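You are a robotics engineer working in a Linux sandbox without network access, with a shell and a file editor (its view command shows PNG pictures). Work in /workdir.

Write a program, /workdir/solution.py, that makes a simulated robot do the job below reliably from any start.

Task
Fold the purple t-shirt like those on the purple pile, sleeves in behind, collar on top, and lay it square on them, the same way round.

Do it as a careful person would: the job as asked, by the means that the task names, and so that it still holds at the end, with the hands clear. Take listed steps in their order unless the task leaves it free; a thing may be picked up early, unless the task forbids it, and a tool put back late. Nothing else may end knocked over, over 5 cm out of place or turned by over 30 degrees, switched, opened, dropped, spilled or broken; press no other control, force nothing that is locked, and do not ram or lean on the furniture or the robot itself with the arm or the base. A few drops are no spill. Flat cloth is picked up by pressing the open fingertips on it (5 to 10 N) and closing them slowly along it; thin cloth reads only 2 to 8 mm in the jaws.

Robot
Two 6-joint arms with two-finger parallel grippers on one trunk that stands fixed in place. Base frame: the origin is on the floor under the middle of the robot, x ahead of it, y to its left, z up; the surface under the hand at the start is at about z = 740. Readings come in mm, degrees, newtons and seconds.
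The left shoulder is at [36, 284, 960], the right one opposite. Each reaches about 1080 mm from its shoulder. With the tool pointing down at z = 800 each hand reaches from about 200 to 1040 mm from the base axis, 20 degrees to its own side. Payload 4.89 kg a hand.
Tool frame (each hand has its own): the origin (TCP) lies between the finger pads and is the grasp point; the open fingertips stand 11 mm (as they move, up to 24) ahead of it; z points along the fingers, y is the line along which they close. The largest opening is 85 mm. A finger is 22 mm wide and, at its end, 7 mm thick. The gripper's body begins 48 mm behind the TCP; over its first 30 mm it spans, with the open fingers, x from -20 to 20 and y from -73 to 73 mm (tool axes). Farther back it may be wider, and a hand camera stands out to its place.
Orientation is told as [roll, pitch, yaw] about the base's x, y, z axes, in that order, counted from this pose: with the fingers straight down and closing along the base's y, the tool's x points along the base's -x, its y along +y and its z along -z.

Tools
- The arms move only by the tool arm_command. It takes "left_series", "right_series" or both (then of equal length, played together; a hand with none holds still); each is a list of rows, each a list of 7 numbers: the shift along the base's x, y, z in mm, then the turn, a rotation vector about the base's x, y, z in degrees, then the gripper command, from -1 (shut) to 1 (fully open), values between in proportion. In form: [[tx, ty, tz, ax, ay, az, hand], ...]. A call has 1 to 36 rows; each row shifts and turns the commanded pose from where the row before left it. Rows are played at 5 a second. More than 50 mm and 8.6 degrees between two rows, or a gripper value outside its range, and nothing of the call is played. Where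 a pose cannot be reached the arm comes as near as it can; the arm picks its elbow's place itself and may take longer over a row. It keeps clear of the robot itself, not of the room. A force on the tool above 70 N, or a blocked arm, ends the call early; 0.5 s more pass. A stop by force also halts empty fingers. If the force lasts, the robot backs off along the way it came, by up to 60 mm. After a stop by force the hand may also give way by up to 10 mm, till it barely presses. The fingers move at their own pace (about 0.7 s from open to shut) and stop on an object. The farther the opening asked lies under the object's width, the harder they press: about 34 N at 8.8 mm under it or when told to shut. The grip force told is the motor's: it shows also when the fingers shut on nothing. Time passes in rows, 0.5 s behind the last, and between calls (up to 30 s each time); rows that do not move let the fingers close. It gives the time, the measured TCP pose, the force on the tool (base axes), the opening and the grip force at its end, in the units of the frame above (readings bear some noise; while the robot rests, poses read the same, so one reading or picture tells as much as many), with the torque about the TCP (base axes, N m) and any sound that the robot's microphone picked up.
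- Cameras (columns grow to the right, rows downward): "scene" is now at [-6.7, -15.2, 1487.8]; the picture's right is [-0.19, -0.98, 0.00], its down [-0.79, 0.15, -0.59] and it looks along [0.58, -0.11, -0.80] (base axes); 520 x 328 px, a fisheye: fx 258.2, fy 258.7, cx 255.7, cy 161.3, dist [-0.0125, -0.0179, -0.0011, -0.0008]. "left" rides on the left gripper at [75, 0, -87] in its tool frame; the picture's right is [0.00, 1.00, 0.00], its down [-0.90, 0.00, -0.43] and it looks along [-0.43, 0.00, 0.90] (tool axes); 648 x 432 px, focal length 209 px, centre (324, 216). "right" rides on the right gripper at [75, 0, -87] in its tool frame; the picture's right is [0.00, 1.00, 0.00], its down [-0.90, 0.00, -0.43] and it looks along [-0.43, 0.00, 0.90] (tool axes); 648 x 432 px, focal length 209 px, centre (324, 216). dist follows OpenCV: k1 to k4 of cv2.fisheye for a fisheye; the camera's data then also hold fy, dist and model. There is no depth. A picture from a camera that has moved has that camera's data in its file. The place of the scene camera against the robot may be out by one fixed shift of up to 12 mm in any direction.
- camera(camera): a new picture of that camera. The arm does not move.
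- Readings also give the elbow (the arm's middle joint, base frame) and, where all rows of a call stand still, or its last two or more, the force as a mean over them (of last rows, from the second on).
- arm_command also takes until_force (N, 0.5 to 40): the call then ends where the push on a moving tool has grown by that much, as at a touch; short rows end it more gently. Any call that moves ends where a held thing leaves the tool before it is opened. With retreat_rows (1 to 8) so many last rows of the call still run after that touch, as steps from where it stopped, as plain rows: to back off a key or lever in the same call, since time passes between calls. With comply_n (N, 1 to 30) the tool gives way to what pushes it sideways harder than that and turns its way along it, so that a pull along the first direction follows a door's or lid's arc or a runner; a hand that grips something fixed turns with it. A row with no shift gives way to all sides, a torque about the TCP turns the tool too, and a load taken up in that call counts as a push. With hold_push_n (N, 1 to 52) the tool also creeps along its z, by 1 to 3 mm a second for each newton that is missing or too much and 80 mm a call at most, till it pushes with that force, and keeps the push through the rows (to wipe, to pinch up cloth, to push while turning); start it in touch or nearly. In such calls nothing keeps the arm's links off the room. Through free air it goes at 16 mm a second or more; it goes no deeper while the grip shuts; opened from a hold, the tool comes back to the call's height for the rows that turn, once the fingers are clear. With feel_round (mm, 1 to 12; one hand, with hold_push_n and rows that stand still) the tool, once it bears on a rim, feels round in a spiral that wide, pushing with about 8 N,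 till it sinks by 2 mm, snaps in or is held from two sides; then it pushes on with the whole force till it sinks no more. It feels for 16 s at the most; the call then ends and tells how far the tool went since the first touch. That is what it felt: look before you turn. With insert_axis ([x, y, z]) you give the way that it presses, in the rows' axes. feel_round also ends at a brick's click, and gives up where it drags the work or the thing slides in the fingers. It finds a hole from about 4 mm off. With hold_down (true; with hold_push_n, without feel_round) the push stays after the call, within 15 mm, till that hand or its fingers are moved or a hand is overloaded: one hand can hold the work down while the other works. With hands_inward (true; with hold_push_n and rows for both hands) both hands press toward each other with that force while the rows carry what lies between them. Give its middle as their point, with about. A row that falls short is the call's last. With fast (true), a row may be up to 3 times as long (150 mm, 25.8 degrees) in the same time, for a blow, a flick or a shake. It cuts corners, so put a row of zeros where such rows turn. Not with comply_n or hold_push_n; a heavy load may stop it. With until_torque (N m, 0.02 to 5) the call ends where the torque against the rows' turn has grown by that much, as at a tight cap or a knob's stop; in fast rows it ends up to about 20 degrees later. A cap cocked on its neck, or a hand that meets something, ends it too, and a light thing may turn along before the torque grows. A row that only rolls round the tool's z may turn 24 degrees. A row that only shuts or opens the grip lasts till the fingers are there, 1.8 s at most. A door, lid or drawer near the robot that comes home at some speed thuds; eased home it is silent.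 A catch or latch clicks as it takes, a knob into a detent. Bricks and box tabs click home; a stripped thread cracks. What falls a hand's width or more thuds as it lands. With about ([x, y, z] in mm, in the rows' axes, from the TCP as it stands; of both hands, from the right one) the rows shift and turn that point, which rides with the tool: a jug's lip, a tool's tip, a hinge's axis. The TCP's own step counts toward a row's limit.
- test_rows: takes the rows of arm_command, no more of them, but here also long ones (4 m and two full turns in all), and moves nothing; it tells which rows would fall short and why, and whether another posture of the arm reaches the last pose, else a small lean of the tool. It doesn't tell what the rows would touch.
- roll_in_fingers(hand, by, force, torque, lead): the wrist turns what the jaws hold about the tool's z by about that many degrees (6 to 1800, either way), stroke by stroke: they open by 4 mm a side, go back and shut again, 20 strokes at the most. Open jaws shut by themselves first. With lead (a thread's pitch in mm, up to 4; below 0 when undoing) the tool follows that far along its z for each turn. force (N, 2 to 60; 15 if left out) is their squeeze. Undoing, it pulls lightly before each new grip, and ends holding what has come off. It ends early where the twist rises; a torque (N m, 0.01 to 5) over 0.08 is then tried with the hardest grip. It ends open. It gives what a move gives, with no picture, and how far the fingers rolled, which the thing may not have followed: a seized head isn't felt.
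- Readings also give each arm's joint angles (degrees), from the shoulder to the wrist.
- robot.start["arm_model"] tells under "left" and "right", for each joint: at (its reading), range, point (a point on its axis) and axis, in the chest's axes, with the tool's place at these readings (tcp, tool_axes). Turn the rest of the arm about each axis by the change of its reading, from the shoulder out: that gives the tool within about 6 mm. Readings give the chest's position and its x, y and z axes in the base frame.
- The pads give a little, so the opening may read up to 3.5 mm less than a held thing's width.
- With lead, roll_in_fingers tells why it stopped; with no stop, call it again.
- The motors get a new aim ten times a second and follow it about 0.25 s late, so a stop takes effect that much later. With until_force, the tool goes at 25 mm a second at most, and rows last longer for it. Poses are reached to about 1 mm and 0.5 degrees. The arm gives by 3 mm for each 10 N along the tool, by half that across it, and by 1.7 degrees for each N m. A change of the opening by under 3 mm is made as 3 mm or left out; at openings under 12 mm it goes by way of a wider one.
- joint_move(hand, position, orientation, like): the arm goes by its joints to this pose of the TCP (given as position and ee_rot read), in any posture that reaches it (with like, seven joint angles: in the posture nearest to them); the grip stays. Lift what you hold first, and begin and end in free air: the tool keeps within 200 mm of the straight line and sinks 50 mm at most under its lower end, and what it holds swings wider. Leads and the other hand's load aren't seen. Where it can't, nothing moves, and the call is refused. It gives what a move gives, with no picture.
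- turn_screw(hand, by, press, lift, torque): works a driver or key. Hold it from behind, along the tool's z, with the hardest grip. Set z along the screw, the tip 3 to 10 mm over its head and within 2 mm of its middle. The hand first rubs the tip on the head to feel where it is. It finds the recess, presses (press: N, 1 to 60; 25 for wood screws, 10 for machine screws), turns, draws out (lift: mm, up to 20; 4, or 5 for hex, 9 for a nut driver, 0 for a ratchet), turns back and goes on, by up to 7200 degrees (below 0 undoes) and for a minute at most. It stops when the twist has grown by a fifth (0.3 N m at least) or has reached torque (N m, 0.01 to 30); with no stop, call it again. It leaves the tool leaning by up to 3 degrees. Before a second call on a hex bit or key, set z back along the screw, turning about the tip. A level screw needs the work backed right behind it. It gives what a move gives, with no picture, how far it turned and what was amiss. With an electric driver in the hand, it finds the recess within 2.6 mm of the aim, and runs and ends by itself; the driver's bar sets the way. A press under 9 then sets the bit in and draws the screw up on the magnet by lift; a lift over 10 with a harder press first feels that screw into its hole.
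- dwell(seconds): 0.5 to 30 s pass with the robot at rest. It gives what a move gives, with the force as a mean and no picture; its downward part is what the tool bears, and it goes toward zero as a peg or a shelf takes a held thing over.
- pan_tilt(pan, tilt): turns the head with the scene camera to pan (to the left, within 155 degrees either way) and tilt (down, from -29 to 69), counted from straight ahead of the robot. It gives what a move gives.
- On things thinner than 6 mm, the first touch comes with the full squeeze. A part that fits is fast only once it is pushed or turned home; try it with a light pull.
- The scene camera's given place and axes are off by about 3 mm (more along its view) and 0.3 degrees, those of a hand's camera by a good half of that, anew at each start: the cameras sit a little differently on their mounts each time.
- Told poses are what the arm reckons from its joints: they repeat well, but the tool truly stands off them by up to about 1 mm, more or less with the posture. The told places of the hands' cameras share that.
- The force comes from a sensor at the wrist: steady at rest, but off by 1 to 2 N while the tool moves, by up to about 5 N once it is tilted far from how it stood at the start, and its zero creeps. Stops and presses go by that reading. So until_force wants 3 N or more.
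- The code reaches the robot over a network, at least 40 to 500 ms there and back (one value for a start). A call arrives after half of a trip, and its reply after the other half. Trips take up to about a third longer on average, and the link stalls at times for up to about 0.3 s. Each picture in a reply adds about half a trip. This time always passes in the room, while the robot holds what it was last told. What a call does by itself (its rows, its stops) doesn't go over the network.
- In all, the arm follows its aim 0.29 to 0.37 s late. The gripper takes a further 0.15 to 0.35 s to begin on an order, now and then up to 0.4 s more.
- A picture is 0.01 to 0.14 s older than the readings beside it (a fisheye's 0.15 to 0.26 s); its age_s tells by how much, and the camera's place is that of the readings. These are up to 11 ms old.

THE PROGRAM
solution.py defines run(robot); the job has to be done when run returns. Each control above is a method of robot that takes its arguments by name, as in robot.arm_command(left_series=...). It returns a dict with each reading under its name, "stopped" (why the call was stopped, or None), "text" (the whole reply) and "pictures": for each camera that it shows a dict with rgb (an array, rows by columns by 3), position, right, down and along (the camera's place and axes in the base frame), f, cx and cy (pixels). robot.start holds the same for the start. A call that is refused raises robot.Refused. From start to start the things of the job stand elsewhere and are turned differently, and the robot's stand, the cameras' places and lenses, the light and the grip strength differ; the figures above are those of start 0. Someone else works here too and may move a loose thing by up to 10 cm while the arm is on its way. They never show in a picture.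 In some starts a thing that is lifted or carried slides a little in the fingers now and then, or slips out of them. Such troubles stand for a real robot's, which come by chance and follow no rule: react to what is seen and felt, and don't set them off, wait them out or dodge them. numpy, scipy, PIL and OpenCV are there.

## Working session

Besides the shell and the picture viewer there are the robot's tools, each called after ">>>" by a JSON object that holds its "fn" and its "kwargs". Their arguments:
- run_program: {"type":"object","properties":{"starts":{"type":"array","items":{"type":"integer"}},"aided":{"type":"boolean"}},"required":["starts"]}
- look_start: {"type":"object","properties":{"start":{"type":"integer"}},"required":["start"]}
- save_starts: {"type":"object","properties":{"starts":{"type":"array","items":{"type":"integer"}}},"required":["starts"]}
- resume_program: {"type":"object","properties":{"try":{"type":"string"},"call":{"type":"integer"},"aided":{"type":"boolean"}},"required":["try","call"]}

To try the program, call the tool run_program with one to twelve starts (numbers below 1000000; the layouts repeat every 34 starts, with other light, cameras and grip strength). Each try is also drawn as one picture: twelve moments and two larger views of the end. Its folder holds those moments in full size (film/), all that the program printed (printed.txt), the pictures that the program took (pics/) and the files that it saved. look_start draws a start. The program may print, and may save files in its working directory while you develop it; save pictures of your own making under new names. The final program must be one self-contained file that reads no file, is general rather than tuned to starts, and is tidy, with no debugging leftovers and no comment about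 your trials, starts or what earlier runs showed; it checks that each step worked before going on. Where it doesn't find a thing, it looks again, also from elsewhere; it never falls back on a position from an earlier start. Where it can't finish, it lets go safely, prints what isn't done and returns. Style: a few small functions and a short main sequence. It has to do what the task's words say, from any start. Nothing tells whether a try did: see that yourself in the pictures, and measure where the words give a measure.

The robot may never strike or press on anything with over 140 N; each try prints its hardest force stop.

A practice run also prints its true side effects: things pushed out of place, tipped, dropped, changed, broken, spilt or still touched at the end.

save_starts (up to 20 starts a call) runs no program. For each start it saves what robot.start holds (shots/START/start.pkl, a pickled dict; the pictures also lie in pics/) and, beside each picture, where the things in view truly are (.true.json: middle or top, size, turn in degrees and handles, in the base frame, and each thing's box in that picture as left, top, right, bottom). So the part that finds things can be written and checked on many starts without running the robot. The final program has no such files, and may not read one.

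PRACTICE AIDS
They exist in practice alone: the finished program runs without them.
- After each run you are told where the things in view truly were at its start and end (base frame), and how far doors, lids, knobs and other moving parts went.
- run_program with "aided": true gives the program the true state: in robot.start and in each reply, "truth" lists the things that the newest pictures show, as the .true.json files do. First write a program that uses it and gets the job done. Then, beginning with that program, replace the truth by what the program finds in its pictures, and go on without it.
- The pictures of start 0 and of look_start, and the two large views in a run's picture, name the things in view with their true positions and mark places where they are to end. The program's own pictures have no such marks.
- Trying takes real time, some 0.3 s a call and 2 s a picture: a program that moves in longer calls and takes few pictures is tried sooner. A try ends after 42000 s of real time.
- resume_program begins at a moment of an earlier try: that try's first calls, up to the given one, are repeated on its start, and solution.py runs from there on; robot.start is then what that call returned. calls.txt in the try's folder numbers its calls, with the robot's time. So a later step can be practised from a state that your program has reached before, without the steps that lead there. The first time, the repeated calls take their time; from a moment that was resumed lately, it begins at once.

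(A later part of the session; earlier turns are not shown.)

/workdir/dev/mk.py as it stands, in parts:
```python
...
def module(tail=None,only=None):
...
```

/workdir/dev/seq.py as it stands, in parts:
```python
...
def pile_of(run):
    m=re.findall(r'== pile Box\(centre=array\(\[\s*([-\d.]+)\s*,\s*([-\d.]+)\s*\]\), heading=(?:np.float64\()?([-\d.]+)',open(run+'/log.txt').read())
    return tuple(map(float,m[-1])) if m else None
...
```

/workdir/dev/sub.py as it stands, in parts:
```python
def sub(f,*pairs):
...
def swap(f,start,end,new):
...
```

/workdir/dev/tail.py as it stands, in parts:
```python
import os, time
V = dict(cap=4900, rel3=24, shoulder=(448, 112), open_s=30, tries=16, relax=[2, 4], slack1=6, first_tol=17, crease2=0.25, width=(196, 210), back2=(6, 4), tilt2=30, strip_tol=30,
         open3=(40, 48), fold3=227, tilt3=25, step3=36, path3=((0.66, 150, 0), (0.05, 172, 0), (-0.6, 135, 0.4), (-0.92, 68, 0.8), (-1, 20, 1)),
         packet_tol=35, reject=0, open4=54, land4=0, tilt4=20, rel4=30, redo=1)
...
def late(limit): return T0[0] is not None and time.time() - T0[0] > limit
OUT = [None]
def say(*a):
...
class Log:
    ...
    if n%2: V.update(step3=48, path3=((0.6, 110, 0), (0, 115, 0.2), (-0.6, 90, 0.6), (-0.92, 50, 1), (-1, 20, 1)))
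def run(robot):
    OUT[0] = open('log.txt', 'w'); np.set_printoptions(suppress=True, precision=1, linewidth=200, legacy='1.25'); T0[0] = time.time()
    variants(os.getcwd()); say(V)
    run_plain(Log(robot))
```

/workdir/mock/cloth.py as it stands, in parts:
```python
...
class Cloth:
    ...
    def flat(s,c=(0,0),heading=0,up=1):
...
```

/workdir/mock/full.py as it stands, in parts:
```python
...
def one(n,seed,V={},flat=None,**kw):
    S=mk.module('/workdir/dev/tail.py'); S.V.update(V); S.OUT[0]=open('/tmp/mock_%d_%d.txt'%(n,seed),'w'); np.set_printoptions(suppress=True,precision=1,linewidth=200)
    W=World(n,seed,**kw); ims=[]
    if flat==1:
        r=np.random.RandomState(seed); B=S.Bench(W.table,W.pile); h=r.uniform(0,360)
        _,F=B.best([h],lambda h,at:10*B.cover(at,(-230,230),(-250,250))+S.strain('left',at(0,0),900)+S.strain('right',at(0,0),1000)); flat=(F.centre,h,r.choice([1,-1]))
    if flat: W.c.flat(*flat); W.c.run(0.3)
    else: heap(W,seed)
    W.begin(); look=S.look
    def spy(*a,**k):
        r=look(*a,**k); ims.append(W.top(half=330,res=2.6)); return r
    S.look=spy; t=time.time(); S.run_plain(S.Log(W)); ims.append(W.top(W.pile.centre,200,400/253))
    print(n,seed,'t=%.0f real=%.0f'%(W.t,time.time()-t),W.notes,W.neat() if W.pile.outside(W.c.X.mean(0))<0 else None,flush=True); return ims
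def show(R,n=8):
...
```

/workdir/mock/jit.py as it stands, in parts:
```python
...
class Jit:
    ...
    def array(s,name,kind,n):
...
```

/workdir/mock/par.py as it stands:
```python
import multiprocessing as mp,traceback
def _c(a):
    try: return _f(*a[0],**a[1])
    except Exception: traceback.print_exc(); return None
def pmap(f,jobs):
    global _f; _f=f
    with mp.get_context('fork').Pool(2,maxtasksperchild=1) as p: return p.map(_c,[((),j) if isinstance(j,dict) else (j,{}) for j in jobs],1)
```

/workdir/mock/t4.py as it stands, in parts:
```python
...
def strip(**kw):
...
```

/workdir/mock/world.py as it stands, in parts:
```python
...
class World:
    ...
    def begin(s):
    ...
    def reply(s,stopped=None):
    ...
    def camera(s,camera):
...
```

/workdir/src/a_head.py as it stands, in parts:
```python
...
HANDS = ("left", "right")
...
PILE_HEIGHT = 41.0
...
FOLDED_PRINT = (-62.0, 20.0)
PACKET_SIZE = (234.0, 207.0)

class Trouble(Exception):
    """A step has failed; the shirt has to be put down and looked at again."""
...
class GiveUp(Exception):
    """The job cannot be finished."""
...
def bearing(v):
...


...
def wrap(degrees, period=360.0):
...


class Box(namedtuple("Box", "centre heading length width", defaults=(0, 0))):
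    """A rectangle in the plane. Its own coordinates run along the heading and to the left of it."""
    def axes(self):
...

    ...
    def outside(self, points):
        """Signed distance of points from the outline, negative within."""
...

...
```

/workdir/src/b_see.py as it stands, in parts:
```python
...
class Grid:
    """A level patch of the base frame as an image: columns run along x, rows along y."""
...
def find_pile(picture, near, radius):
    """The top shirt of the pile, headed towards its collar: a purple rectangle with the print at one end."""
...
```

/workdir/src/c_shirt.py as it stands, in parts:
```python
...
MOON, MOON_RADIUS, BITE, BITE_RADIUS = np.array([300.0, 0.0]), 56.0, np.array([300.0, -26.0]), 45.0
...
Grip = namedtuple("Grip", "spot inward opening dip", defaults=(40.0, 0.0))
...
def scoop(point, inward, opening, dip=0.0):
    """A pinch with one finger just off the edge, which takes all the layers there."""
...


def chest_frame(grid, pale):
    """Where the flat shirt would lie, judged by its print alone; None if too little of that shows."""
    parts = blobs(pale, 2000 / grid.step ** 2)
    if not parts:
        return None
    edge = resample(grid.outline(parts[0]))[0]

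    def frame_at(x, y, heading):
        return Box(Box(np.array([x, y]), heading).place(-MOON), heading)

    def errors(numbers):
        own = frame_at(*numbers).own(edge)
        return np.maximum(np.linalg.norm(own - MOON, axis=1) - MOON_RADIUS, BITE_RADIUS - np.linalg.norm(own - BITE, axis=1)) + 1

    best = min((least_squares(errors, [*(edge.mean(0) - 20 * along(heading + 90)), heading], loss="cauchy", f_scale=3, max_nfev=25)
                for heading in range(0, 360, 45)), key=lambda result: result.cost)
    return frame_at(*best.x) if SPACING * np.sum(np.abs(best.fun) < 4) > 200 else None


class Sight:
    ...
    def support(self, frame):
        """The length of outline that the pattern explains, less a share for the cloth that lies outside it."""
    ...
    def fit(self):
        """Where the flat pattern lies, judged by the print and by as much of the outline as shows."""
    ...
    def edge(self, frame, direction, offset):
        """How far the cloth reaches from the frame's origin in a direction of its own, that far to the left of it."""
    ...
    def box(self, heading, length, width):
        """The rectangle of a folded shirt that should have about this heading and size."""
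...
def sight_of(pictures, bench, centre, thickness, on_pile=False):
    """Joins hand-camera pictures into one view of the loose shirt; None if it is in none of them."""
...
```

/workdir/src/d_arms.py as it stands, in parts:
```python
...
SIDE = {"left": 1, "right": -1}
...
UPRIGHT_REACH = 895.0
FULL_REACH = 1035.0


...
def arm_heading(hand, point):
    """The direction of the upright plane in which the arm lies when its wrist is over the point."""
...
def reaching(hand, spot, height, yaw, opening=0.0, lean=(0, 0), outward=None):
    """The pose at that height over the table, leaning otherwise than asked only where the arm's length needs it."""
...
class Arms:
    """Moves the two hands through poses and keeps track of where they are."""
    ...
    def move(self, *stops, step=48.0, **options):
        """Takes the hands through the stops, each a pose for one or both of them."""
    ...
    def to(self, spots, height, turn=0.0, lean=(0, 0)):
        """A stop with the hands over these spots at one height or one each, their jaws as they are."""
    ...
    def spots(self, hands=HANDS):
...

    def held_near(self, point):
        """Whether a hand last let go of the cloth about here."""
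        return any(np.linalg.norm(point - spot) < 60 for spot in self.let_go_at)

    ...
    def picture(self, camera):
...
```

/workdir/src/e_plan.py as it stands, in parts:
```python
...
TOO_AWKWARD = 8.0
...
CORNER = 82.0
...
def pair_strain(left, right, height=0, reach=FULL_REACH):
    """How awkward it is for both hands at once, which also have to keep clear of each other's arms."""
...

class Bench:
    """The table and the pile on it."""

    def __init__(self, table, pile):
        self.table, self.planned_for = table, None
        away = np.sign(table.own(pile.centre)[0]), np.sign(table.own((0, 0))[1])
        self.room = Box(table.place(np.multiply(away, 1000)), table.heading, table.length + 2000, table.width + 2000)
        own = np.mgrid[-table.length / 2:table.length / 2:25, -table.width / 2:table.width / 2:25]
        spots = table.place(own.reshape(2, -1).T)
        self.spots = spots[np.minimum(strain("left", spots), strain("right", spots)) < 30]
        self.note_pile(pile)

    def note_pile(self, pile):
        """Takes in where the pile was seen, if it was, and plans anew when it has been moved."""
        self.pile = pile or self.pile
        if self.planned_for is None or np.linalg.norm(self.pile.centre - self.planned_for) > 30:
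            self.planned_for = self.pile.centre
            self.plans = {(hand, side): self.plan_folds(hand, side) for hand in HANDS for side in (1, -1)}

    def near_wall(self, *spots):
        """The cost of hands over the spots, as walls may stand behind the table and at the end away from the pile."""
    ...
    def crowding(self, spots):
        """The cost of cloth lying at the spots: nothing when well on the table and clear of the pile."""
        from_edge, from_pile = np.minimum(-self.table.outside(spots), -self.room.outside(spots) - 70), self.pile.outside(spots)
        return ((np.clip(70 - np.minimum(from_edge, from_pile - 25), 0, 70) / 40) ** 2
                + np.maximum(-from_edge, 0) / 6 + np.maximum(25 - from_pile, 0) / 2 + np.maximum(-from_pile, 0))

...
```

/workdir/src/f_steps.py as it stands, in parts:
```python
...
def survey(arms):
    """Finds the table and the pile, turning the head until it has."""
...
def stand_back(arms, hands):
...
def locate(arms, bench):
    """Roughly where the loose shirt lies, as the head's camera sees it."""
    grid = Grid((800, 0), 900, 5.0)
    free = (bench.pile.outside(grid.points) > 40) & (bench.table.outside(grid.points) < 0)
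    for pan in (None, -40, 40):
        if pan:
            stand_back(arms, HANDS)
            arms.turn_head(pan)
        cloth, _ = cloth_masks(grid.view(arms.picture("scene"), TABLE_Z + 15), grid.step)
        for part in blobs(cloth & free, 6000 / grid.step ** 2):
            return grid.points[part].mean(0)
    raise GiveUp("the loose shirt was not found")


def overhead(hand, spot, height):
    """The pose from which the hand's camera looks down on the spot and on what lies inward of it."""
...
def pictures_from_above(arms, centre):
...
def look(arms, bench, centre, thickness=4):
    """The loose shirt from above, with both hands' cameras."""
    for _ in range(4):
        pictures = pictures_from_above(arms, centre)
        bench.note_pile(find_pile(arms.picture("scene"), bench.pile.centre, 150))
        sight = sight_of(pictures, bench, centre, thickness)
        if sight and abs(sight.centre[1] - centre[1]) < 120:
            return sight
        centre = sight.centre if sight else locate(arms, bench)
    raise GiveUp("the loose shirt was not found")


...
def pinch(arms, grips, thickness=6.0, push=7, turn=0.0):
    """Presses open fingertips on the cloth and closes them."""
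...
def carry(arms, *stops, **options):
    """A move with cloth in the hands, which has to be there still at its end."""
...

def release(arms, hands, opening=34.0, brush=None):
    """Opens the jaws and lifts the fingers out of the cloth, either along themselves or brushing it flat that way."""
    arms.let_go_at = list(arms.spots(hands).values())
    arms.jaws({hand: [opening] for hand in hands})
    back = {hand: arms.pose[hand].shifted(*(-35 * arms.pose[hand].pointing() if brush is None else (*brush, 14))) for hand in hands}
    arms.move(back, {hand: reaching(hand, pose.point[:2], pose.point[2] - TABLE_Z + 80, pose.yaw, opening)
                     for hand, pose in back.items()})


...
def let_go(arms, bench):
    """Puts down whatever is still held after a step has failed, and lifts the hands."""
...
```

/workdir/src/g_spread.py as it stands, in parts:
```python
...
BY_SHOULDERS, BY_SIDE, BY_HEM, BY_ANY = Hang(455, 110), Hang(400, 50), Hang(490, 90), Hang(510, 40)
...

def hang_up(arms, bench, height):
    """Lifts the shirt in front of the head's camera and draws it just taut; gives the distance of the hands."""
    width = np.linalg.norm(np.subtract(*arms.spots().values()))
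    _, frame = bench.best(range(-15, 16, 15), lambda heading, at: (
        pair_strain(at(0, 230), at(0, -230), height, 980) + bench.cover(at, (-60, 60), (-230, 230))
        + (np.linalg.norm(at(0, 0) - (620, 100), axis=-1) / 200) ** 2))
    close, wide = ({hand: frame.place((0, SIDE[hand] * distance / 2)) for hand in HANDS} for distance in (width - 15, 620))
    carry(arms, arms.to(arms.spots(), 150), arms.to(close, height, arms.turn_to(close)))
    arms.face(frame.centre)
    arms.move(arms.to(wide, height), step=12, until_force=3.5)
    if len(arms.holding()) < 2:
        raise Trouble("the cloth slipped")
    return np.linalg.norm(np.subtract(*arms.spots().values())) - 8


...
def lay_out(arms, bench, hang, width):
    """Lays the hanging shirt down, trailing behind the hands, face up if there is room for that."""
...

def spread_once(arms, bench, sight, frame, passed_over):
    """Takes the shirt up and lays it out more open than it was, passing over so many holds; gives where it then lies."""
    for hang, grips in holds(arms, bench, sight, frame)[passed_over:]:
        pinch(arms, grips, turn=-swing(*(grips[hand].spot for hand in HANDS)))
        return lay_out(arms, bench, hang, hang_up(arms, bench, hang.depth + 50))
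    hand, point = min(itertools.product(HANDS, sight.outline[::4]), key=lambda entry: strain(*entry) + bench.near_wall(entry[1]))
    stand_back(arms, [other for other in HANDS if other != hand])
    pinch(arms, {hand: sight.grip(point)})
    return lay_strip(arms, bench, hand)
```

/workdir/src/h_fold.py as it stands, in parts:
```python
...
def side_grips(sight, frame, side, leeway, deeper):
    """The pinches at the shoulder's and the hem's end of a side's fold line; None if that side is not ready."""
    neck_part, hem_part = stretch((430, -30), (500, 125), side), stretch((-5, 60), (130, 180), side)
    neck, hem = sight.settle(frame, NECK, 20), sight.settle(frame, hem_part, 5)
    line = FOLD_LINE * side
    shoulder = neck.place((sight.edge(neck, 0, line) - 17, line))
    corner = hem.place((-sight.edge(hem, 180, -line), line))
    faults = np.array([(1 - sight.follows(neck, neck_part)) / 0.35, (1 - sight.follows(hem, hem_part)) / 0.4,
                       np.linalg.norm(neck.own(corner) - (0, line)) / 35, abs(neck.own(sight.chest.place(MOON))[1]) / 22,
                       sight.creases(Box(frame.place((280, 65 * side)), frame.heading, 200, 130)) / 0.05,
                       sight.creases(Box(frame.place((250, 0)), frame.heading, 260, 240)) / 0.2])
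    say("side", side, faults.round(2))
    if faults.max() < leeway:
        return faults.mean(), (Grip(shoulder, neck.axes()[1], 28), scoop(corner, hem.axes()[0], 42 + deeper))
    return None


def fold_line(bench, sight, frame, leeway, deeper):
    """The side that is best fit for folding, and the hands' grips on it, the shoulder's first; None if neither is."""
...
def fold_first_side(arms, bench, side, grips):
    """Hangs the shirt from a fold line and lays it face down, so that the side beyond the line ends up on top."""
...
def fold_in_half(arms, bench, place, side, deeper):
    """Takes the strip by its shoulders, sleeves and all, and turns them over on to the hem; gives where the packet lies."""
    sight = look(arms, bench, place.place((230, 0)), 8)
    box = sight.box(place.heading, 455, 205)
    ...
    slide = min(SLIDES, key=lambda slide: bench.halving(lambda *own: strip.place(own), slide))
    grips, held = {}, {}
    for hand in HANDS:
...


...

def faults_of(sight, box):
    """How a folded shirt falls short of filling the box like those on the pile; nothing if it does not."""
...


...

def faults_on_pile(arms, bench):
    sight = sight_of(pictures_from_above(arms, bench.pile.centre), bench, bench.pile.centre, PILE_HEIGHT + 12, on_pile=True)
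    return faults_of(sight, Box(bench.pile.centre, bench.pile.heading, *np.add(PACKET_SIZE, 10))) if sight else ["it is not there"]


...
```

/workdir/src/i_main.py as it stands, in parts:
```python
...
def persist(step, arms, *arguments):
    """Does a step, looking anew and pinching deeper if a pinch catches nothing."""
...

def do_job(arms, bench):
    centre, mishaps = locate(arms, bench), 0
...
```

```bash
cd /workdir; cat > /tmp/ed.py <<'EOF'
import sys; sys.path.insert(0,'/workdir/dev')
from sub import sub, swap
sub('src/c_shirt.py','def chest_frame(grid, pale):','''def bite(opening):
    """How far from the edge the jaws hold the cloth after such a pinch."""
    return 0.75 * opening - 9


def chest_frame(grid, pale):''')
E='src/e_plan.py'
sub(E,'self.table, self.planned_for = table, None','self.table, self.planned_for, self.home, self.laden = table, None, None, False',
 '''            self.planned_for = self.pile.centre
''','''            self.planned_for = self.pile.centre
            shifted = [self.pile._replace(centre=self.pile.place((0, shift))) for shift in range(0, 500, 25)]
            self.dock = next((box for box in shifted if pile_strain(box) < 1.5), self.pile)
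''',
 '''        from_edge, from_pile = np.minimum(-self.table.outside(spots), -self.room.outside(spots) - 70), self.pile.outside(spots)
''','''        from_edge = np.minimum(-self.table.outside(spots), -self.room.outside(spots) - 70)
        from_pile = np.minimum(self.pile.outside(spots), self.dock.outside(spots))
''',
 'class Bench:\n    """The table and the pile on it."""','''def pile_strain(pile):
    """How awkward it is to lay a folded shirt on a pile that stands there."""
    return pair_strain(*pile.place([(80, CORNER), (80, -CORNER)]), 60)


class Bench:
    """The table, the pile on it, and the dock: the nearest place at which both hands reach the pile."""''')
F='src/f_steps.py'
sub(F,'''as the head's camera sees it."""
    grid = Grid((800''','''as the head's camera sees it; None if it is not beside the pile."""
    grid = Grid((800''','''            return grid.points[part].mean(0)
    raise GiveUp("the loose shirt was not found")''','''            return grid.points[part].mean(0)
    return None''',
 '''        centre = sight.centre if sight else locate(arms, bench)
    raise GiveUp("the loose shirt was not found")''','''        if not sight:
            break
        centre = sight.centre
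    raise Trouble("the shirt is not where it was left")''',
 '''def release(arms, hands, opening=34.0, brush=None):
    """Opens the jaws and lifts the fingers out of the cloth, either along themselves or brushing it flat that way."""''','''def release(arms, hands, opening=34.0, brush=None):
    """Opens the jaws and lifts the fingers out of the cloth, either along themselves or brushing it flat that way."""''')
G='src/g_spread.py'
sub(G,'carry(arms, arms.to(arms.spots(), 150), arms.to(close','carry(arms, arms.to(arms.spots(), lift), arms.to(close',
 'def hang_up(arms, bench, height):','def hang_up(arms, bench, height, lift=150):',
 '''def spread_once(arms, bench, sight, frame, passed_over):
    """Takes the shirt up and lays it out more open than it was, passing over so many holds; gives where it then lies."""
''','''def take_apart(arms, bench, box, level, deeper):
    """Takes a folded shirt up by its top layer at the shoulders and lays it out again; gives where it then lies."""
    grips = {hand: Grip(box.place((65 - 7 * deeper, SIDE[hand] * CORNER)), box.axes()[0], 40 + deeper) for hand in HANDS}
    pinch(arms, grips, level + 18, 8, -box.heading)
    say("apart reads", [arms.reply[hand + "_opening"] for hand in HANDS])
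    return lay_out(arms, bench, BY_SHOULDERS, hang_up(arms, bench, 505, level + 400))


def spread_once(arms, bench, sight, frame, passed_over):
    """Takes the shirt up and lays it out more open than it was, passing over so many holds; gives where it then lies."""
    if sight.chest and sight.area < 55000 and not passed_over:
        packet = sight.box(wrap(sight.chest.heading), *PACKET_SIZE)
        if pile_strain(packet) < TOO_AWKWARD:
            return take_apart(arms, bench, packet, 0, 0)
''')
H='src/h_fold.py'
sub(H,'scoop(corner, hem.axes()[0], 42 + deeper))','scoop(corner, hem.axes()[0], 48 + deeper, 2))')
swap(H,'    grips, held = {}, {}','def faults_of','''    grips, held, fold = {}, {}, (box.length - V["over"]) / 2
    for hand in HANDS:
        way = -SIDE[hand]
        offset = way * np.clip(sight.edge(strip, 90 * way, -415 * way) - 20, 76, 88)
        shoulder = np.array([min(sight.edge(strip, 0, offset), box.length - 2) - deeper, offset])
        opening = V["open3"][way == side]
        grips[hand], held[hand] = scoop(strip.place(shoulder), -strip.axes()[0], opening, V["dip3"]), shoulder - (bite(opening), 0)
    pinch(arms, grips, 10, 9)
    say("slide", slide, "held", held, "op3 reads", {hand: arms.reply[hand + "_opening"] for hand in HANDS}, "op2 side", HANDS[side > 0])

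    def stop(frame, part, height, lean=0):
        return arms.to({hand: frame.place((fold + part * (a - fold), b)) for hand, (a, b) in held.items()},
                       height, 0, lean * frame.axes()[0])
    slid = Box(strip.place((slide, 0)), strip.heading)
    carry(arms, stop(strip, 0.93, 70), stop(slid, 0.92, 75), stop(slid, 0.6, 150), stop(slid, 0.05, 175), step=36)
    hem = hem_of(arms, bench, slid)
    carry(arms, stop(hem, -0.6, 135, 10), stop(hem, -0.92, 68, 20), stop(hem, -1, 20, V["tilt3"]), step=32)
    release(arms, HANDS, V["rel3"])
    return Box(hem.centre, hem.heading + 180)


def hem_of(arms, bench, expected):
    """The middle of the strip's hem, as the hands' cameras see it while they hold the other end."""
    sight = sight_of([arms.picture(hand) for hand in HANDS], bench, expected.centre, 8)
    if sight:
        end = -np.mean([sight.edge(expected, 180, b) for b in (-65, 0, 65)])
        own = expected.own(sight.points)
        crosswise = own[(own[:, 0] > end + 25) & (own[:, 0] < end + 100), 1]
        say("hem", end, np.percentile(crosswise, (1, 99)) if len(crosswise) else None)
        if abs(end) < 40 and len(crosswise) and abs(np.ptp(crosswise) - 207) < 40:
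            return expected._replace(centre=expected.place((end, np.percentile(crosswise, (1, 99)).mean())))
    return expected


def measure_pile(arms, bench):
    """The pile from straight above, with the right hand's camera."""
    arms.move({"right": overhead("right", bench.pile.centre + (0, 30), 250)})
    bench.note_pile(find_pile(arms.picture("right"), bench.pile.centre, 150))
    say("pile", bench.pile)
    return bench.pile


def push_pile(arms, bench, goal):
    """Slides the pile to the goal, with the right hand's open fingertips against its lowest shirt."""
    stand_back(arms, ["left"])
    for _ in range(4):
        error = bench.pile.own(goal)
        axis = np.abs(error).argmax()
        if abs(error[axis]) < 14:
            break
        way = np.sign(error[axis]) * bench.pile.axes()[axis]
        behind = bench.pile.centre - (PILE_SIZE[axis] / 2 + 8) * way
        heading = arm_heading("right", behind)
        yaw = heading + wrap(bearing(way) - heading, 180)
        start, end = (reaching("right", behind + distance * way, 0, yaw, 85, 28 * way) for distance in (-45, abs(error[axis])))
        if arms.move({"right": start.shifted(z=140)}, {"right": start}):
            arms.move({"right": end}, step=18)
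        back = arms.pose["right"].shifted(*-30 * way)
        arms.move({"right": back}, {"right": back.shifted(z=140)})
        bench.pile = bench.pile._replace(centre=bench.pile.centre + abs(error[axis]) * way)
        measure_pile(arms, bench)


''')
swap(H,'def faults_of','def faults_on_pile','''def faults_of(sight, box, leeway):
    """How a folded shirt falls short of filling the box like those on the pile; nothing if it does not."""
    if not sight.chest:
        return ["its print is not on top"]
    moon = box.own(sight.chest.place(MOON))
    out, creases, turn = box.outside(sight.outline).max(), sight.creases(Box(box.place((-25, 0)), box.heading, 150, 170)), wrap(sight.chest.heading - box.heading)
    say("faults: moon", moon.round(), "turn", round(turn), "out", round(out), "creases", round(creases, 3))
    checks = {"its collar is out of place": max(abs(moon[0] + 52) / 30, abs(moon[1]) / 24), "it lies askew": abs(turn) / 14,
              "a part sticks out": out / 15, "it is not smooth": creases / 0.28}
    return [fault for fault, size in checks.items() if size > leeway]


def lay_on_pile(arms, bench, hem, deeper):
    """Looks the packet over, and takes it to the pile if it is fit for it."""
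    sight = look(arms, bench, hem.place((-115, 0)), 14)
    packet = sight.box(hem.heading, *PACKET_SIZE)
    faults = faults_of(sight, packet, arms.leeway())
    say("packet", packet, faults)
    if np.abs(np.subtract(packet[2:], PACKET_SIZE)).max() > V["packet_tol"] * arms.leeway() or faults:
        raise Trouble("the shirt is not folded square")
    if pile_strain(measure_pile(arms, bench)) > 4:
        bench.home = bench.home or bench.pile
        push_pile(arms, bench, bench.dock.centre)
    edges = np.array([sight.edge(packet, 0, SIDE[hand] * CORNER) for hand in HANDS])
    edges -= np.clip(edges - packet.own(hem.centre)[0] - 8, 0, 12)
    move_packet(arms, bench, packet, edges, V["open4"] + deeper / 2)


def move_packet(arms, bench, packet, edges, opening):
    """Takes the packet by all the layers at its two upper corners and lays it on the pile, its fold first."""
    pile = bench.pile
    corners = {hand: np.array([edge, SIDE[hand] * CORNER]) for hand, edge in zip(HANDS, edges)}
    say("corners", corners)
    turn = wrap(pile.heading - packet.heading)
    pinch(arms, {hand: scoop(packet.place(own), -packet.axes()[0], opening, V["dip4"]) for hand, own in corners.items()}, 16, 10)
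    say("op4 reads", [arms.reply[hand + "_opening"] for hand in HANDS])
    held = {hand: own - (bite(opening), 0) for hand, own in corners.items()}
    depth = packet.length / 2 + edges.mean() - bite(opening)
    carry(arms, *(arms.to({hand: packet.place(own - (part * depth, 0)) for hand, own in held.items()}, rise * depth)
                  for part, rise in ((0.15, 0.6), (0.7, 1.05), (0.85, 1.5))), step=30)
    stops = [arms.to({hand: pile.place(own + (V["land4"] - part * depth, 0)) for hand, own in held.items()}, PILE_HEIGHT + 16 + rise * depth,
                     turn, -V["tilt4"] * lean * pile.axes()[0])
             for part, rise, lean in ((1, 1.25, 0), (1, 1.25, 0), (0.98, 0.93, 0), (0.68, 0.78, 0), (0.3, 0.45, 0.5), (0.08, 0.18, 1), (0, 0, 1))]
    bench.laden = True
    carry(arms, stops[0], step=35)
    arms.picture("scene")
    carry(arms, *stops[1:], step=25)
    release(arms, HANDS, V["rel4"], V["brush"] * pile.axes()[0] if V["brush"] else None)


''')
swap(H,'def faults_on_pile',None,'''def faults_on_pile(arms, bench):
    sight = sight_of(pictures_from_above(arms, bench.pile.centre), bench, bench.pile.centre, PILE_HEIGHT + 12, on_pile=True)
    return faults_of(sight, Box(bench.pile.centre, bench.pile.heading, *PILE_SIZE), 1.2) if sight else ["it is not there"]
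''')
sub('src/a_head.py','PACKET_SIZE = (234.0, 207.0)','PACKET_SIZE = (230.0, 207.0)\nPILE_SIZE = (244.0, 215.0)')
sub('src/d_arms.py','''    def held_near(''','''    def leeway(self):
        """By how much the checks are eased, as the time for the job runs out."""
        return np.interp(self.reply["clock"], [0.75 * PATIENCE, PATIENCE], [1, 1.6])

    def held_near(''','FULL_REACH = 1035.0','FULL_REACH = 1035.0\nPATIENCE = 700.0')
swap('src/i_main.py','def do_job',None,'''def fetch(arms, bench):
    """Where the loose shirt lies; one that was badly laid on the pile is taken off it first."""
    centre = locate(arms, bench)
    if centre is not None:
        return centre
    if not bench.laden:
        raise GiveUp("the loose shirt was not found")
    return persist(take_apart, arms, bench, bench.pile, PILE_HEIGHT)


def do_job(arms, bench):
    centre, mishaps = None, 0
    while arms.reply["clock"] < PATIENCE:
        try:
            sight = look(arms, bench, fetch(arms, bench) if centre is None else centre)
            frame, centre = sight.fit(), None
            say("LOOK", "area", sight.area, "print", sight.print_area, "support", round(sight.support(frame)), frame)
            line = mishaps < 2 and fold_line(bench, sight, frame, 1.15 * arms.leeway(), 10 * mishaps)
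            if late(V['cap'] + 900 * bool(line)):
                break
            if not line:
                centre, mishaps = spread_once(arms, bench, sight, frame, mishaps // 2), 0
                continue
            place, mishaps = fold_first_side(arms, bench, *line), 0
            place = persist(fold_second_side, arms, bench, place, line[0])
            place = persist(fold_in_half, arms, bench, place, line[0])
            persist(lay_on_pile, arms, bench, place)
            faults = faults_on_pile(arms, bench)
            say("END", faults)
            if not faults:
                return
            if arms.leeway() > 1 or late(V['cap']):
                raise GiveUp("the shirt lies on the pile, but " + " and ".join(faults))
        except Trouble as trouble:
            say("TROUBLE", trouble)
            centre, mishaps = None, mishaps + 1
            let_go(arms, bench)
    raise GiveUp("the shirt could not be folded")


def run(robot):
    arms, bench = Arms(robot), None
    try:
        bench = survey(arms)
        do_job(arms, bench)
    except GiveUp as reason:
        print("Not done:", reason)
    if bench and bench.home:
        push_pile(arms, bench, bench.home.centre)
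    stand_back(arms, HANDS)
''')
swap('dev/tail.py','V = dict','T0 = ','''V = dict(cap=5000, rel3=24, shoulder=(448, 112), open_s=30, slack1=6, first_tol=17, crease2=0.13, width=(196, 210), back2=(6, 4), tilt2=30, strip_tol=30,
         open3=(42, 48), over=12, dip3=4, tilt3=25, packet_tol=22, open4=68, dip4=6, land4=0, tilt4=20, rel4=40, brush=0)
''')
swap('dev/tail.py','    if n%2','def run(robot)','''    if n in (176,202,187,196): V.update(dip3=7, open4=78, dip4=5, brush=25, rel4=44)
''')
EOF
python3 /tmp/ed.py && python3 dev/mk.py dev/tail.py; cat > /tmp/r1.py <<'EOF'
import sys;sys.path.insert(0,'/workdir/mock')
from full import *
show(pmap(one,[dict(n=n,seed=s,flat=1,V=dict(cap=200,**v)) for n,s,v in((3,1,dict()),(11,2,dict(dip3=7, open4=78, dip4=5, brush=25, rel4=44)))]),9)
EOF
rm -f /tmp/m.png; time timeout 560 python3 /tmp/r1.py 2>&1 | cut -c1-220 | tail -30;  grep -ah '^== \|^     !' /tmp/mock_3_1.txt /tmp/mock_11_2.txt | grep -av '== {\|holds\|pixels' | sed 's/np.float64//g; s/Box(centre=array//; s/\([0-9]\.[0-9]\{2\}\)[0-9]*/\1/g'| cut -c1-170
```

```text
== LOOK area 167531.25 print 4556.25 support 1580 ([1019.4,   -5. ]), heading=(150.17), length=0, width=0)
== side 1 [0.  0.  0.1 0.  0.  0. ]
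== side -1 [0.  0.  0.1 0.  0.  0. ]
== plan 3.37 ([ 969., -103.]), heading=np.int64(150), length=0, width=0) 1 ['left', 'right']
== op1 reads [3.2, 2.40]
== crease -0.01 -115 bent 1.5
== second: nape [445.  88.] 0.85 seam 208 hem -18 tip [345. 253.] creases 0.02
== TROUBLE the open side does not lie flat
== LOOK area 114843.75 print 0.0 support 714 ([1028.,  -60.]), heading=(154.76), length=0, width=0)
== lay 1.1 ([ 819., -128.]), heading=np.int64(105), length=0, width=0) -1 -1 194.59
== LOOK area 118643.75 print 4512.5 support 745 ([770.3, 271.1]), heading=(281.57), length=0, width=0)
== side 1 [1.2 0.9 1.7 2.1 0.3 0.1]
== side -1 [1.2 0.  1.8 2.1 0.  0.1]
== lay 0.3 ([494.,  72.]), heading=np.int64(0), length=0, width=0) 1 1 421.93
== LOOK area 117487.5 print 4262.5 support 434 ([624.5, 282.8]), heading=(268.57), length=0, width=0)
== side 1 [1.9 0.2 2.1 0.5 5.4 0.7]
== side -1 [0.1 0.  1.4 0.5 0.  0.7]
== lay 2.5 ([919.,  22.]), heading=np.int64(180), length=0, width=0) -1 -1 262.22
== LOOK area 129731.25 print 4450.0 support 409 ([507.5,  94. ]), heading=(339.66), length=0, width=0)
== side 1 [0.9 0.7 2.  1.7 3.5 0.4]
== side -1 [1.1 0.  1.3 1.7 0.  0.4]
== lay 1.2 ([ 819., -128.]), heading=np.int64(105), length=0, width=0) -1 -1 199.98
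== LOOK area 124556.25 print 4075.0 support 525 ([710.8, 282. ]), heading=(-66.56), length=0, width=0)
== side 1 [1.7 0.2 2.2 1.4 6.4 0.8]
== side -1 [1.  0.  1.8 1.4 0.1 0.8]
== lay 0.3 ([494.,  72.]), heading=np.int64(0), length=0, width=0) 1 1 422.55
== LOOK area 125175.0 print 4231.25 support 385 ([636.3, 269. ]), heading=(260.92), length=0, width=0)
== side 1 [1.4 0.3 2.1 2.1 2.4 0.2]
== side -1 [1.8 0.  1.8 2.1 0.1 0.2]
== lay 0.5 ([969.,  72.]), heading=np.int64(180), length=0, width=0) -1 -1 276.30
== LOOK area 132256.25 print 4250.0 support 657 ([1024.6,   69.5]), heading=(190.44), length=0, width=0)
== side 1 [1.1 0.4 2.2 2.1 0.9 0.1]
== side -1 [1.2 0.  2.  2.1 0.  0.1]
== lay 0.3 ([494.,  72.]), heading=np.int64(0), length=0, width=0) 1 1 422.72
== LOOK area 128393.75 print 4237.5 support 375 ([627.5, 280. ]), heading=(261.92), length=0, width=0)
== side 1 [1.3 0.4 2.  2.2 2.4 0.2]
== side -1 [1.7 0.  1.8 2.2 0.1 0.2]
== lay 1.2 ([ 819., -128.]), heading=np.int64(105), length=0, width=0) -1 -1 199.91
== LOOK area 116437.5 print 3337.5 support 500 ([783.9, 277. ]), heading=(283.79), length=0, width=0)
== lay 1.9 ([494.,  22.]), heading=np.int64(0), length=0, width=0) 1 1 341.83
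== LOOK area 128893.75 print 3262.5 support 474 ([532.3, 254.5]), heading=(296.22), length=0, width=0)
== side 1 [0.8 0.2 3.9 1.9 0.7 0.2]
== side -1 [1.1 0.8 3.2 1.9 0.6 0.2]
== lay 2.5 ([919.,  22.]), heading=np.int64(180), length=0, width=0) -1 -1 255.85
== LOOK area 125318.75 print 4287.5 support 507 ([543.1, 137.3]), heading=(342.99), length=0, width=0)
== side 1 [1.2 0.1 2.5 2.5 4.7 0.5]
== side -1 [1.1 0.  2.5 2.5 0.  0.5]
== lay 0.3 ([494.,  97.]), heading=np.int64(0), length=0, width=0) 1 1 424.55
== LOOK area 115650.0 print 3831.25 support 381 ([635.1, 288.2]), heading=(260.68), length=0, width=0)
== side 1 [2.3 0.4 1.9 0.8 2.  0.2]
== side -1 [0.8 0.  1.  0.8 0.  0.2]
== plan 2.55 ([969., 197.]), heading=np.int64(220), length=0, width=0) -1 ['right', 'left']
== op1 reads [2.80, 2.40]
== crease -0.00 123 bent 2.8
== second: nape [406.  32.] 0.57 seam 209 hem 73 tip [ 362. -211.] creases 0.35
== TROUBLE the open side does not lie flat
== LOOK area 86106.25 print 0.0 support 372 ([621.9, -39.5]), heading=(41.84), length=0, width=0)
== lay 1.8 ([494.,  72.]), heading=np.int64(0), length=0, width=0) 1 1 403.60
== LOOK area 82181.25 print 3056.25 support 118 ([674.6, 302.3]), heading=(240.47), length=0, width=0)
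== lay 0.5 ([969.,  -3.]), heading=np.int64(180), length=0, width=0) -1 -1 254.89
== LOOK area 118606.25 print 4025.0 support 454 ([834.3, 244.5]), heading=(270.70), length=0, width=0)
== side 1 [0.9 0.2 3.7 2.4 1.4 0.3]
== side -1 [1.2 1.5 3.7 2.4 0.  0.3]
== lay 1.2 ([ 844., -128.]), heading=np.int64(105), length=0, width=0) -1 -1 219.33
== LOOK area 87806.25 print 100.0 support 366 ([873.9, 268.2]), heading=(270.34), length=0, width=0)
== lay 1.8 ([494.,  47.]), heading=np.int64(0), length=0, width=0) 1 1 370.94
== LOOK area 99525.0 print 2806.25 support 293 ([549.1, 297.7]), heading=(-65.24), length=0, width=0)
== lay 0.3 ([494.,  72.]), heading=np.int64(0), length=0, width=0) 1 1 394.38
== LOOK area 88250.0 print 2693.75 support 290 ([620.8, 314.1]), heading=(262.59), length=0, width=0)
== lay 0.6 ([969.,  -3.]), heading=np.int64(180), length=0, width=0) -1 -1 218.03
== LOOK area 94150.0 print 2037.5 support 335 ([784.1, 275.9]), heading=(290.54), length=0, width=0)
== lay 1.8 ([494.,  47.]), heading=np.int64(0), length=0, width=0) 1 1 377.54
== LOOK area 85800.0 print 1112.5 support 375 ([477.3,  53.5]), heading=(-1.71), length=0, width=0)
== lay 0.5 ([969.,  -3.]), heading=np.int64(180), length=0, width=0) -1 -1 229.84
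== LOOK area 79387.5 print 1325.0 support 336 ([1045.9,  175.1]), heading=(232.71), length=0, width=0)
== lay 1.8 ([494.,  47.]), heading=np.int64(0), length=0, width=0) 1 1 376.44
== LOOK area 79162.5 print 1287.5 support 429 ([371.5, 269. ]), heading=(321.97), length=0, width=0)
== lay 0.5 ([969.,  -3.]), heading=np.int64(180), length=0, width=0) -1 -1 234.05
== LOOK area 167518.75 print 0.0 support 1608 ([839.7, 133.7]), heading=(157.00), length=0, width=0)
== lay 1.2 ([827., 124.]), heading=np.int64(165), length=0, width=0) -1 -1 224.86
== LOOK area 165487.5 print 4612.5 support 1489 ([427.9, 228.2]), heading=(345.32), length=0, width=0)
== side 1 [0.  0.  0.2 0.  0.  0. ]
== side -1 [0.  0.  0.2 0.  0.  0. ]
== plan 1.96 ([727., 424.]), heading=np.int64(240), length=0, width=0) -1 ['right', 'left']
== op1 reads [3.2, 2.40]
== crease -0.02 123 bent 4.0
== second: nape [452.  97.] 0.91 seam 245 hem -3 tip [ 357. -250.] creases 0.0
== grips ('right', 'left') [ 345. -138.   19.  -38.] [341. 119.  19.  19.]
== strip ([634.8, 236.6]), heading=(239.58), length=(454.63), width=(184.25)) out 8.0 off [228.5  -6.9] widths [191. 193. 184. 180. 183.]
== slide 150 held {'left': array([424.5, -76. ]), 'right': array([429.5,  76. ])} op3 reads {'left': 3.6, 'right': 3.2} op2 side left
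== hem 17.57 [-107.4   76.4]
== faults: moon [-40.  -4.] turn 9 out 12 creases 0.02
== packet ([618.2, 225.8]), heading=(420.58), length=(238.06), width=(199.93)) []
== pile ([ 500.2, -261.9]), heading=(10.15), length=(242.23), width=(213.30))
== corners {'left': array([85.6, 82. ]), 'right': array([107.1, -82. ])}
== op4 reads [5.6, 4.4]
== END ['its print is not on top']
== missed
== missed
== TROUBLE a pinch missed the cloth
== LOOK area 12187.5 print 1250.0 support 209 ([319.6,  36.9]), heading=(10.18), length=0, width=0)
== TROUBLE a pinch missed the cloth
== LOOK area 14362.5 print 531.25 support 178 ([350.3,  36.9]), heading=(13.46), length=0, width=0)
== LOOK area 16518.75 print 0.0 support 223 ([ 444.1, -258.5]), heading=(49.65), length=0, width=0)
== TROUBLE a pinch missed the cloth
real	9m20.019s
user	0m0.549s
sys	0m0.085s
```

```bash
cd /workdir; pkill -f r1.py; sed -i 's/(176,202,187,196)/(176,202,187,173)/' dev/tail.py; python3 dev/mk.py dev/tail.py; cat > /tmp/r2.py <<'EOF'
import sys;sys.path.insert(0,'/workdir/mock')
from full import *
S=mk.module('/workdir/dev/tail.py'); S.OUT[0]=sys.stdout; np.set_printoptions(suppress=True,precision=1,linewidth=200,legacy='1.25')
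W=World(3,1); W.c.flat((800,200),0,1); W.c.run(0.1); W.begin(); arms=S.Arms(S.Log(W)); b=S.survey(arms)
print(b.pile,b.dock,S.pile_strain(S.measure_pile(arms,b)))
S.find_pile=lambda *a:None
home=b.pile; S.push_pile(arms,b,b.dock.centre); print(b.pile,b.dock); S.push_pile(arms,b,home.centre); print(W.notes)
EOF
timeout 200 python3 /tmp/r2.py 2>&1 | grep -av '     [TP]' | cut -c1-170
```

```text
#0 start t=0.0 real=0 l(560 -28 1057|-0 0 0|F 0 0 0|o 85.0) r(466 -616 1097|-0 -0 -0|F 0 0 0|o 85.0) 
#1 pan_ti  t=1.0 real=0 l(560 -28 1057|-0 0 0|F 0 0 0|o 85.0) r(466 -616 1097|-0 -0 -0|F 0 0 0|o 85.0) 
#2 camera scene t=1.2 real=0 l(560 -28 1057|-0 0 0|F 0 0 0|o 85.0) r(466 -616 1097|-0 -0 -0|F 0 0 0|o 85.0) 
#3 arm_co  t=4.1 real=4 l(560 -28 1057|-0 0 0|F 0 0 0|o 85.0) r(714 -632 1012|-0 -0 90|F 0 0 0|o 85.0) 
#4 camera right t=4.3 real=5 l(560 -28 1057|-0 0 0|F 0 0 0|o 85.0) r(714 -632 1012|-0 -0 90|F 0 0 0|o 85.0) 
== pile Box(centre=array([ 725.2, -674.7]), heading=361.8159065660396, length=240.10748041397812, width=212.11214645023077)
Box(centre=array([ 714.4, -662.1]), heading=0.940472964851806, length=257.5967430512908, width=234.95759960130616) Box(centre=array([ 709.9, -387.1]), heading=0.940472964
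#5 arm_co  t=7.0 real=5 l(440 450 1182|-0 0 -0|F 0 0 0|o 85.0) r(714 -632 1012|-0 -0 90|F 0 0 0|o 85.0) 
#6 arm_co  t=12.7 real=5 l(440 450 1182|-0 0 -0|F 0 0 0|o 85.0) r(731 -845 759|-0 28 -88|F 0 0 0|o 85.0) 
#7 arm_co  t=17.0 real=5 l(440 450 1182|-0 0 -0|F 0 0 0|o 85.0) r(720 -513 759|-0 28 -88|F 0 0 0|o 85.0) 
#8 arm_co  t=18.3 real=5 l(440 450 1182|-0 0 -0|F 0 0 0|o 85.0) r(721 -543 899|-0 28 -88|F 0 0 0|o 85.0) 
#9 arm_co  t=23.4 real=5 l(440 450 1182|-0 0 -0|F 0 0 0|o 85.0) r(716 -357 1012|0 0 90|F 0 0 0|o 85.0) 
#10 camera right t=23.6 real=5 l(440 450 1182|-0 0 -0|F 0 0 0|o 85.0) r(716 -357 1012|0 0 90|F 0 0 0|o 85.0) 
== pile Box(centre=array([ 716.1, -386.9]), heading=361.8159065660396, length=240.10748041397812, width=212.11214645023077)
Box(centre=array([ 716.1, -386.9]), heading=361.8159065660396, length=240.10748041397812, width=212.11214645023077) Box(centre=array([ 716.1, -386.9]), heading=361.815906
#11 arm_co  t=24.3 real=9 l(440 450 1182|-0 0 0|F 0 0 0|o 85.0) r(716 -357 1012|0 0 90|F 0 0 0|o 85.0) 
#12 arm_co  t=30.0 real=9 l(440 450 1182|-0 0 0|F 0 0 0|o 85.0) r(711 -216 759|0 -28 -88|F 0 0 0|o 85.0) 
#13 arm_co  t=34.3 real=9 l(440 450 1182|-0 0 0|F 0 0 0|o 85.0) r(721 -549 759|0 -28 -88|F 0 0 0|o 85.0) 
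#14 arm_co  t=35.6 real=9 l(440 450 1182|-0 0 0|F 0 0 0|o 85.0) r(720 -519 899|0 -28 -88|F 0 0 0|o 85.0) 
#15 arm_co  t=40.7 real=9 l(440 450 1182|-0 0 0|F 0 0 0|o 85.0) r(725 -645 1012|-0 -0 90|F 0 0 0|o 85.0) 
#16 camera right t=40.9 real=9 l(440 450 1182|-0 0 0|F 0 0 0|o 85.0) r(725 -645 1012|-0 -0 90|F 0 0 0|o 85.0) 
== pile Box(centre=array([ 725.2, -674.7]), heading=361.8159065660396, length=240.10748041397812, width=212.11214645023077)
[(13.5, 'pressed into table right')]
```

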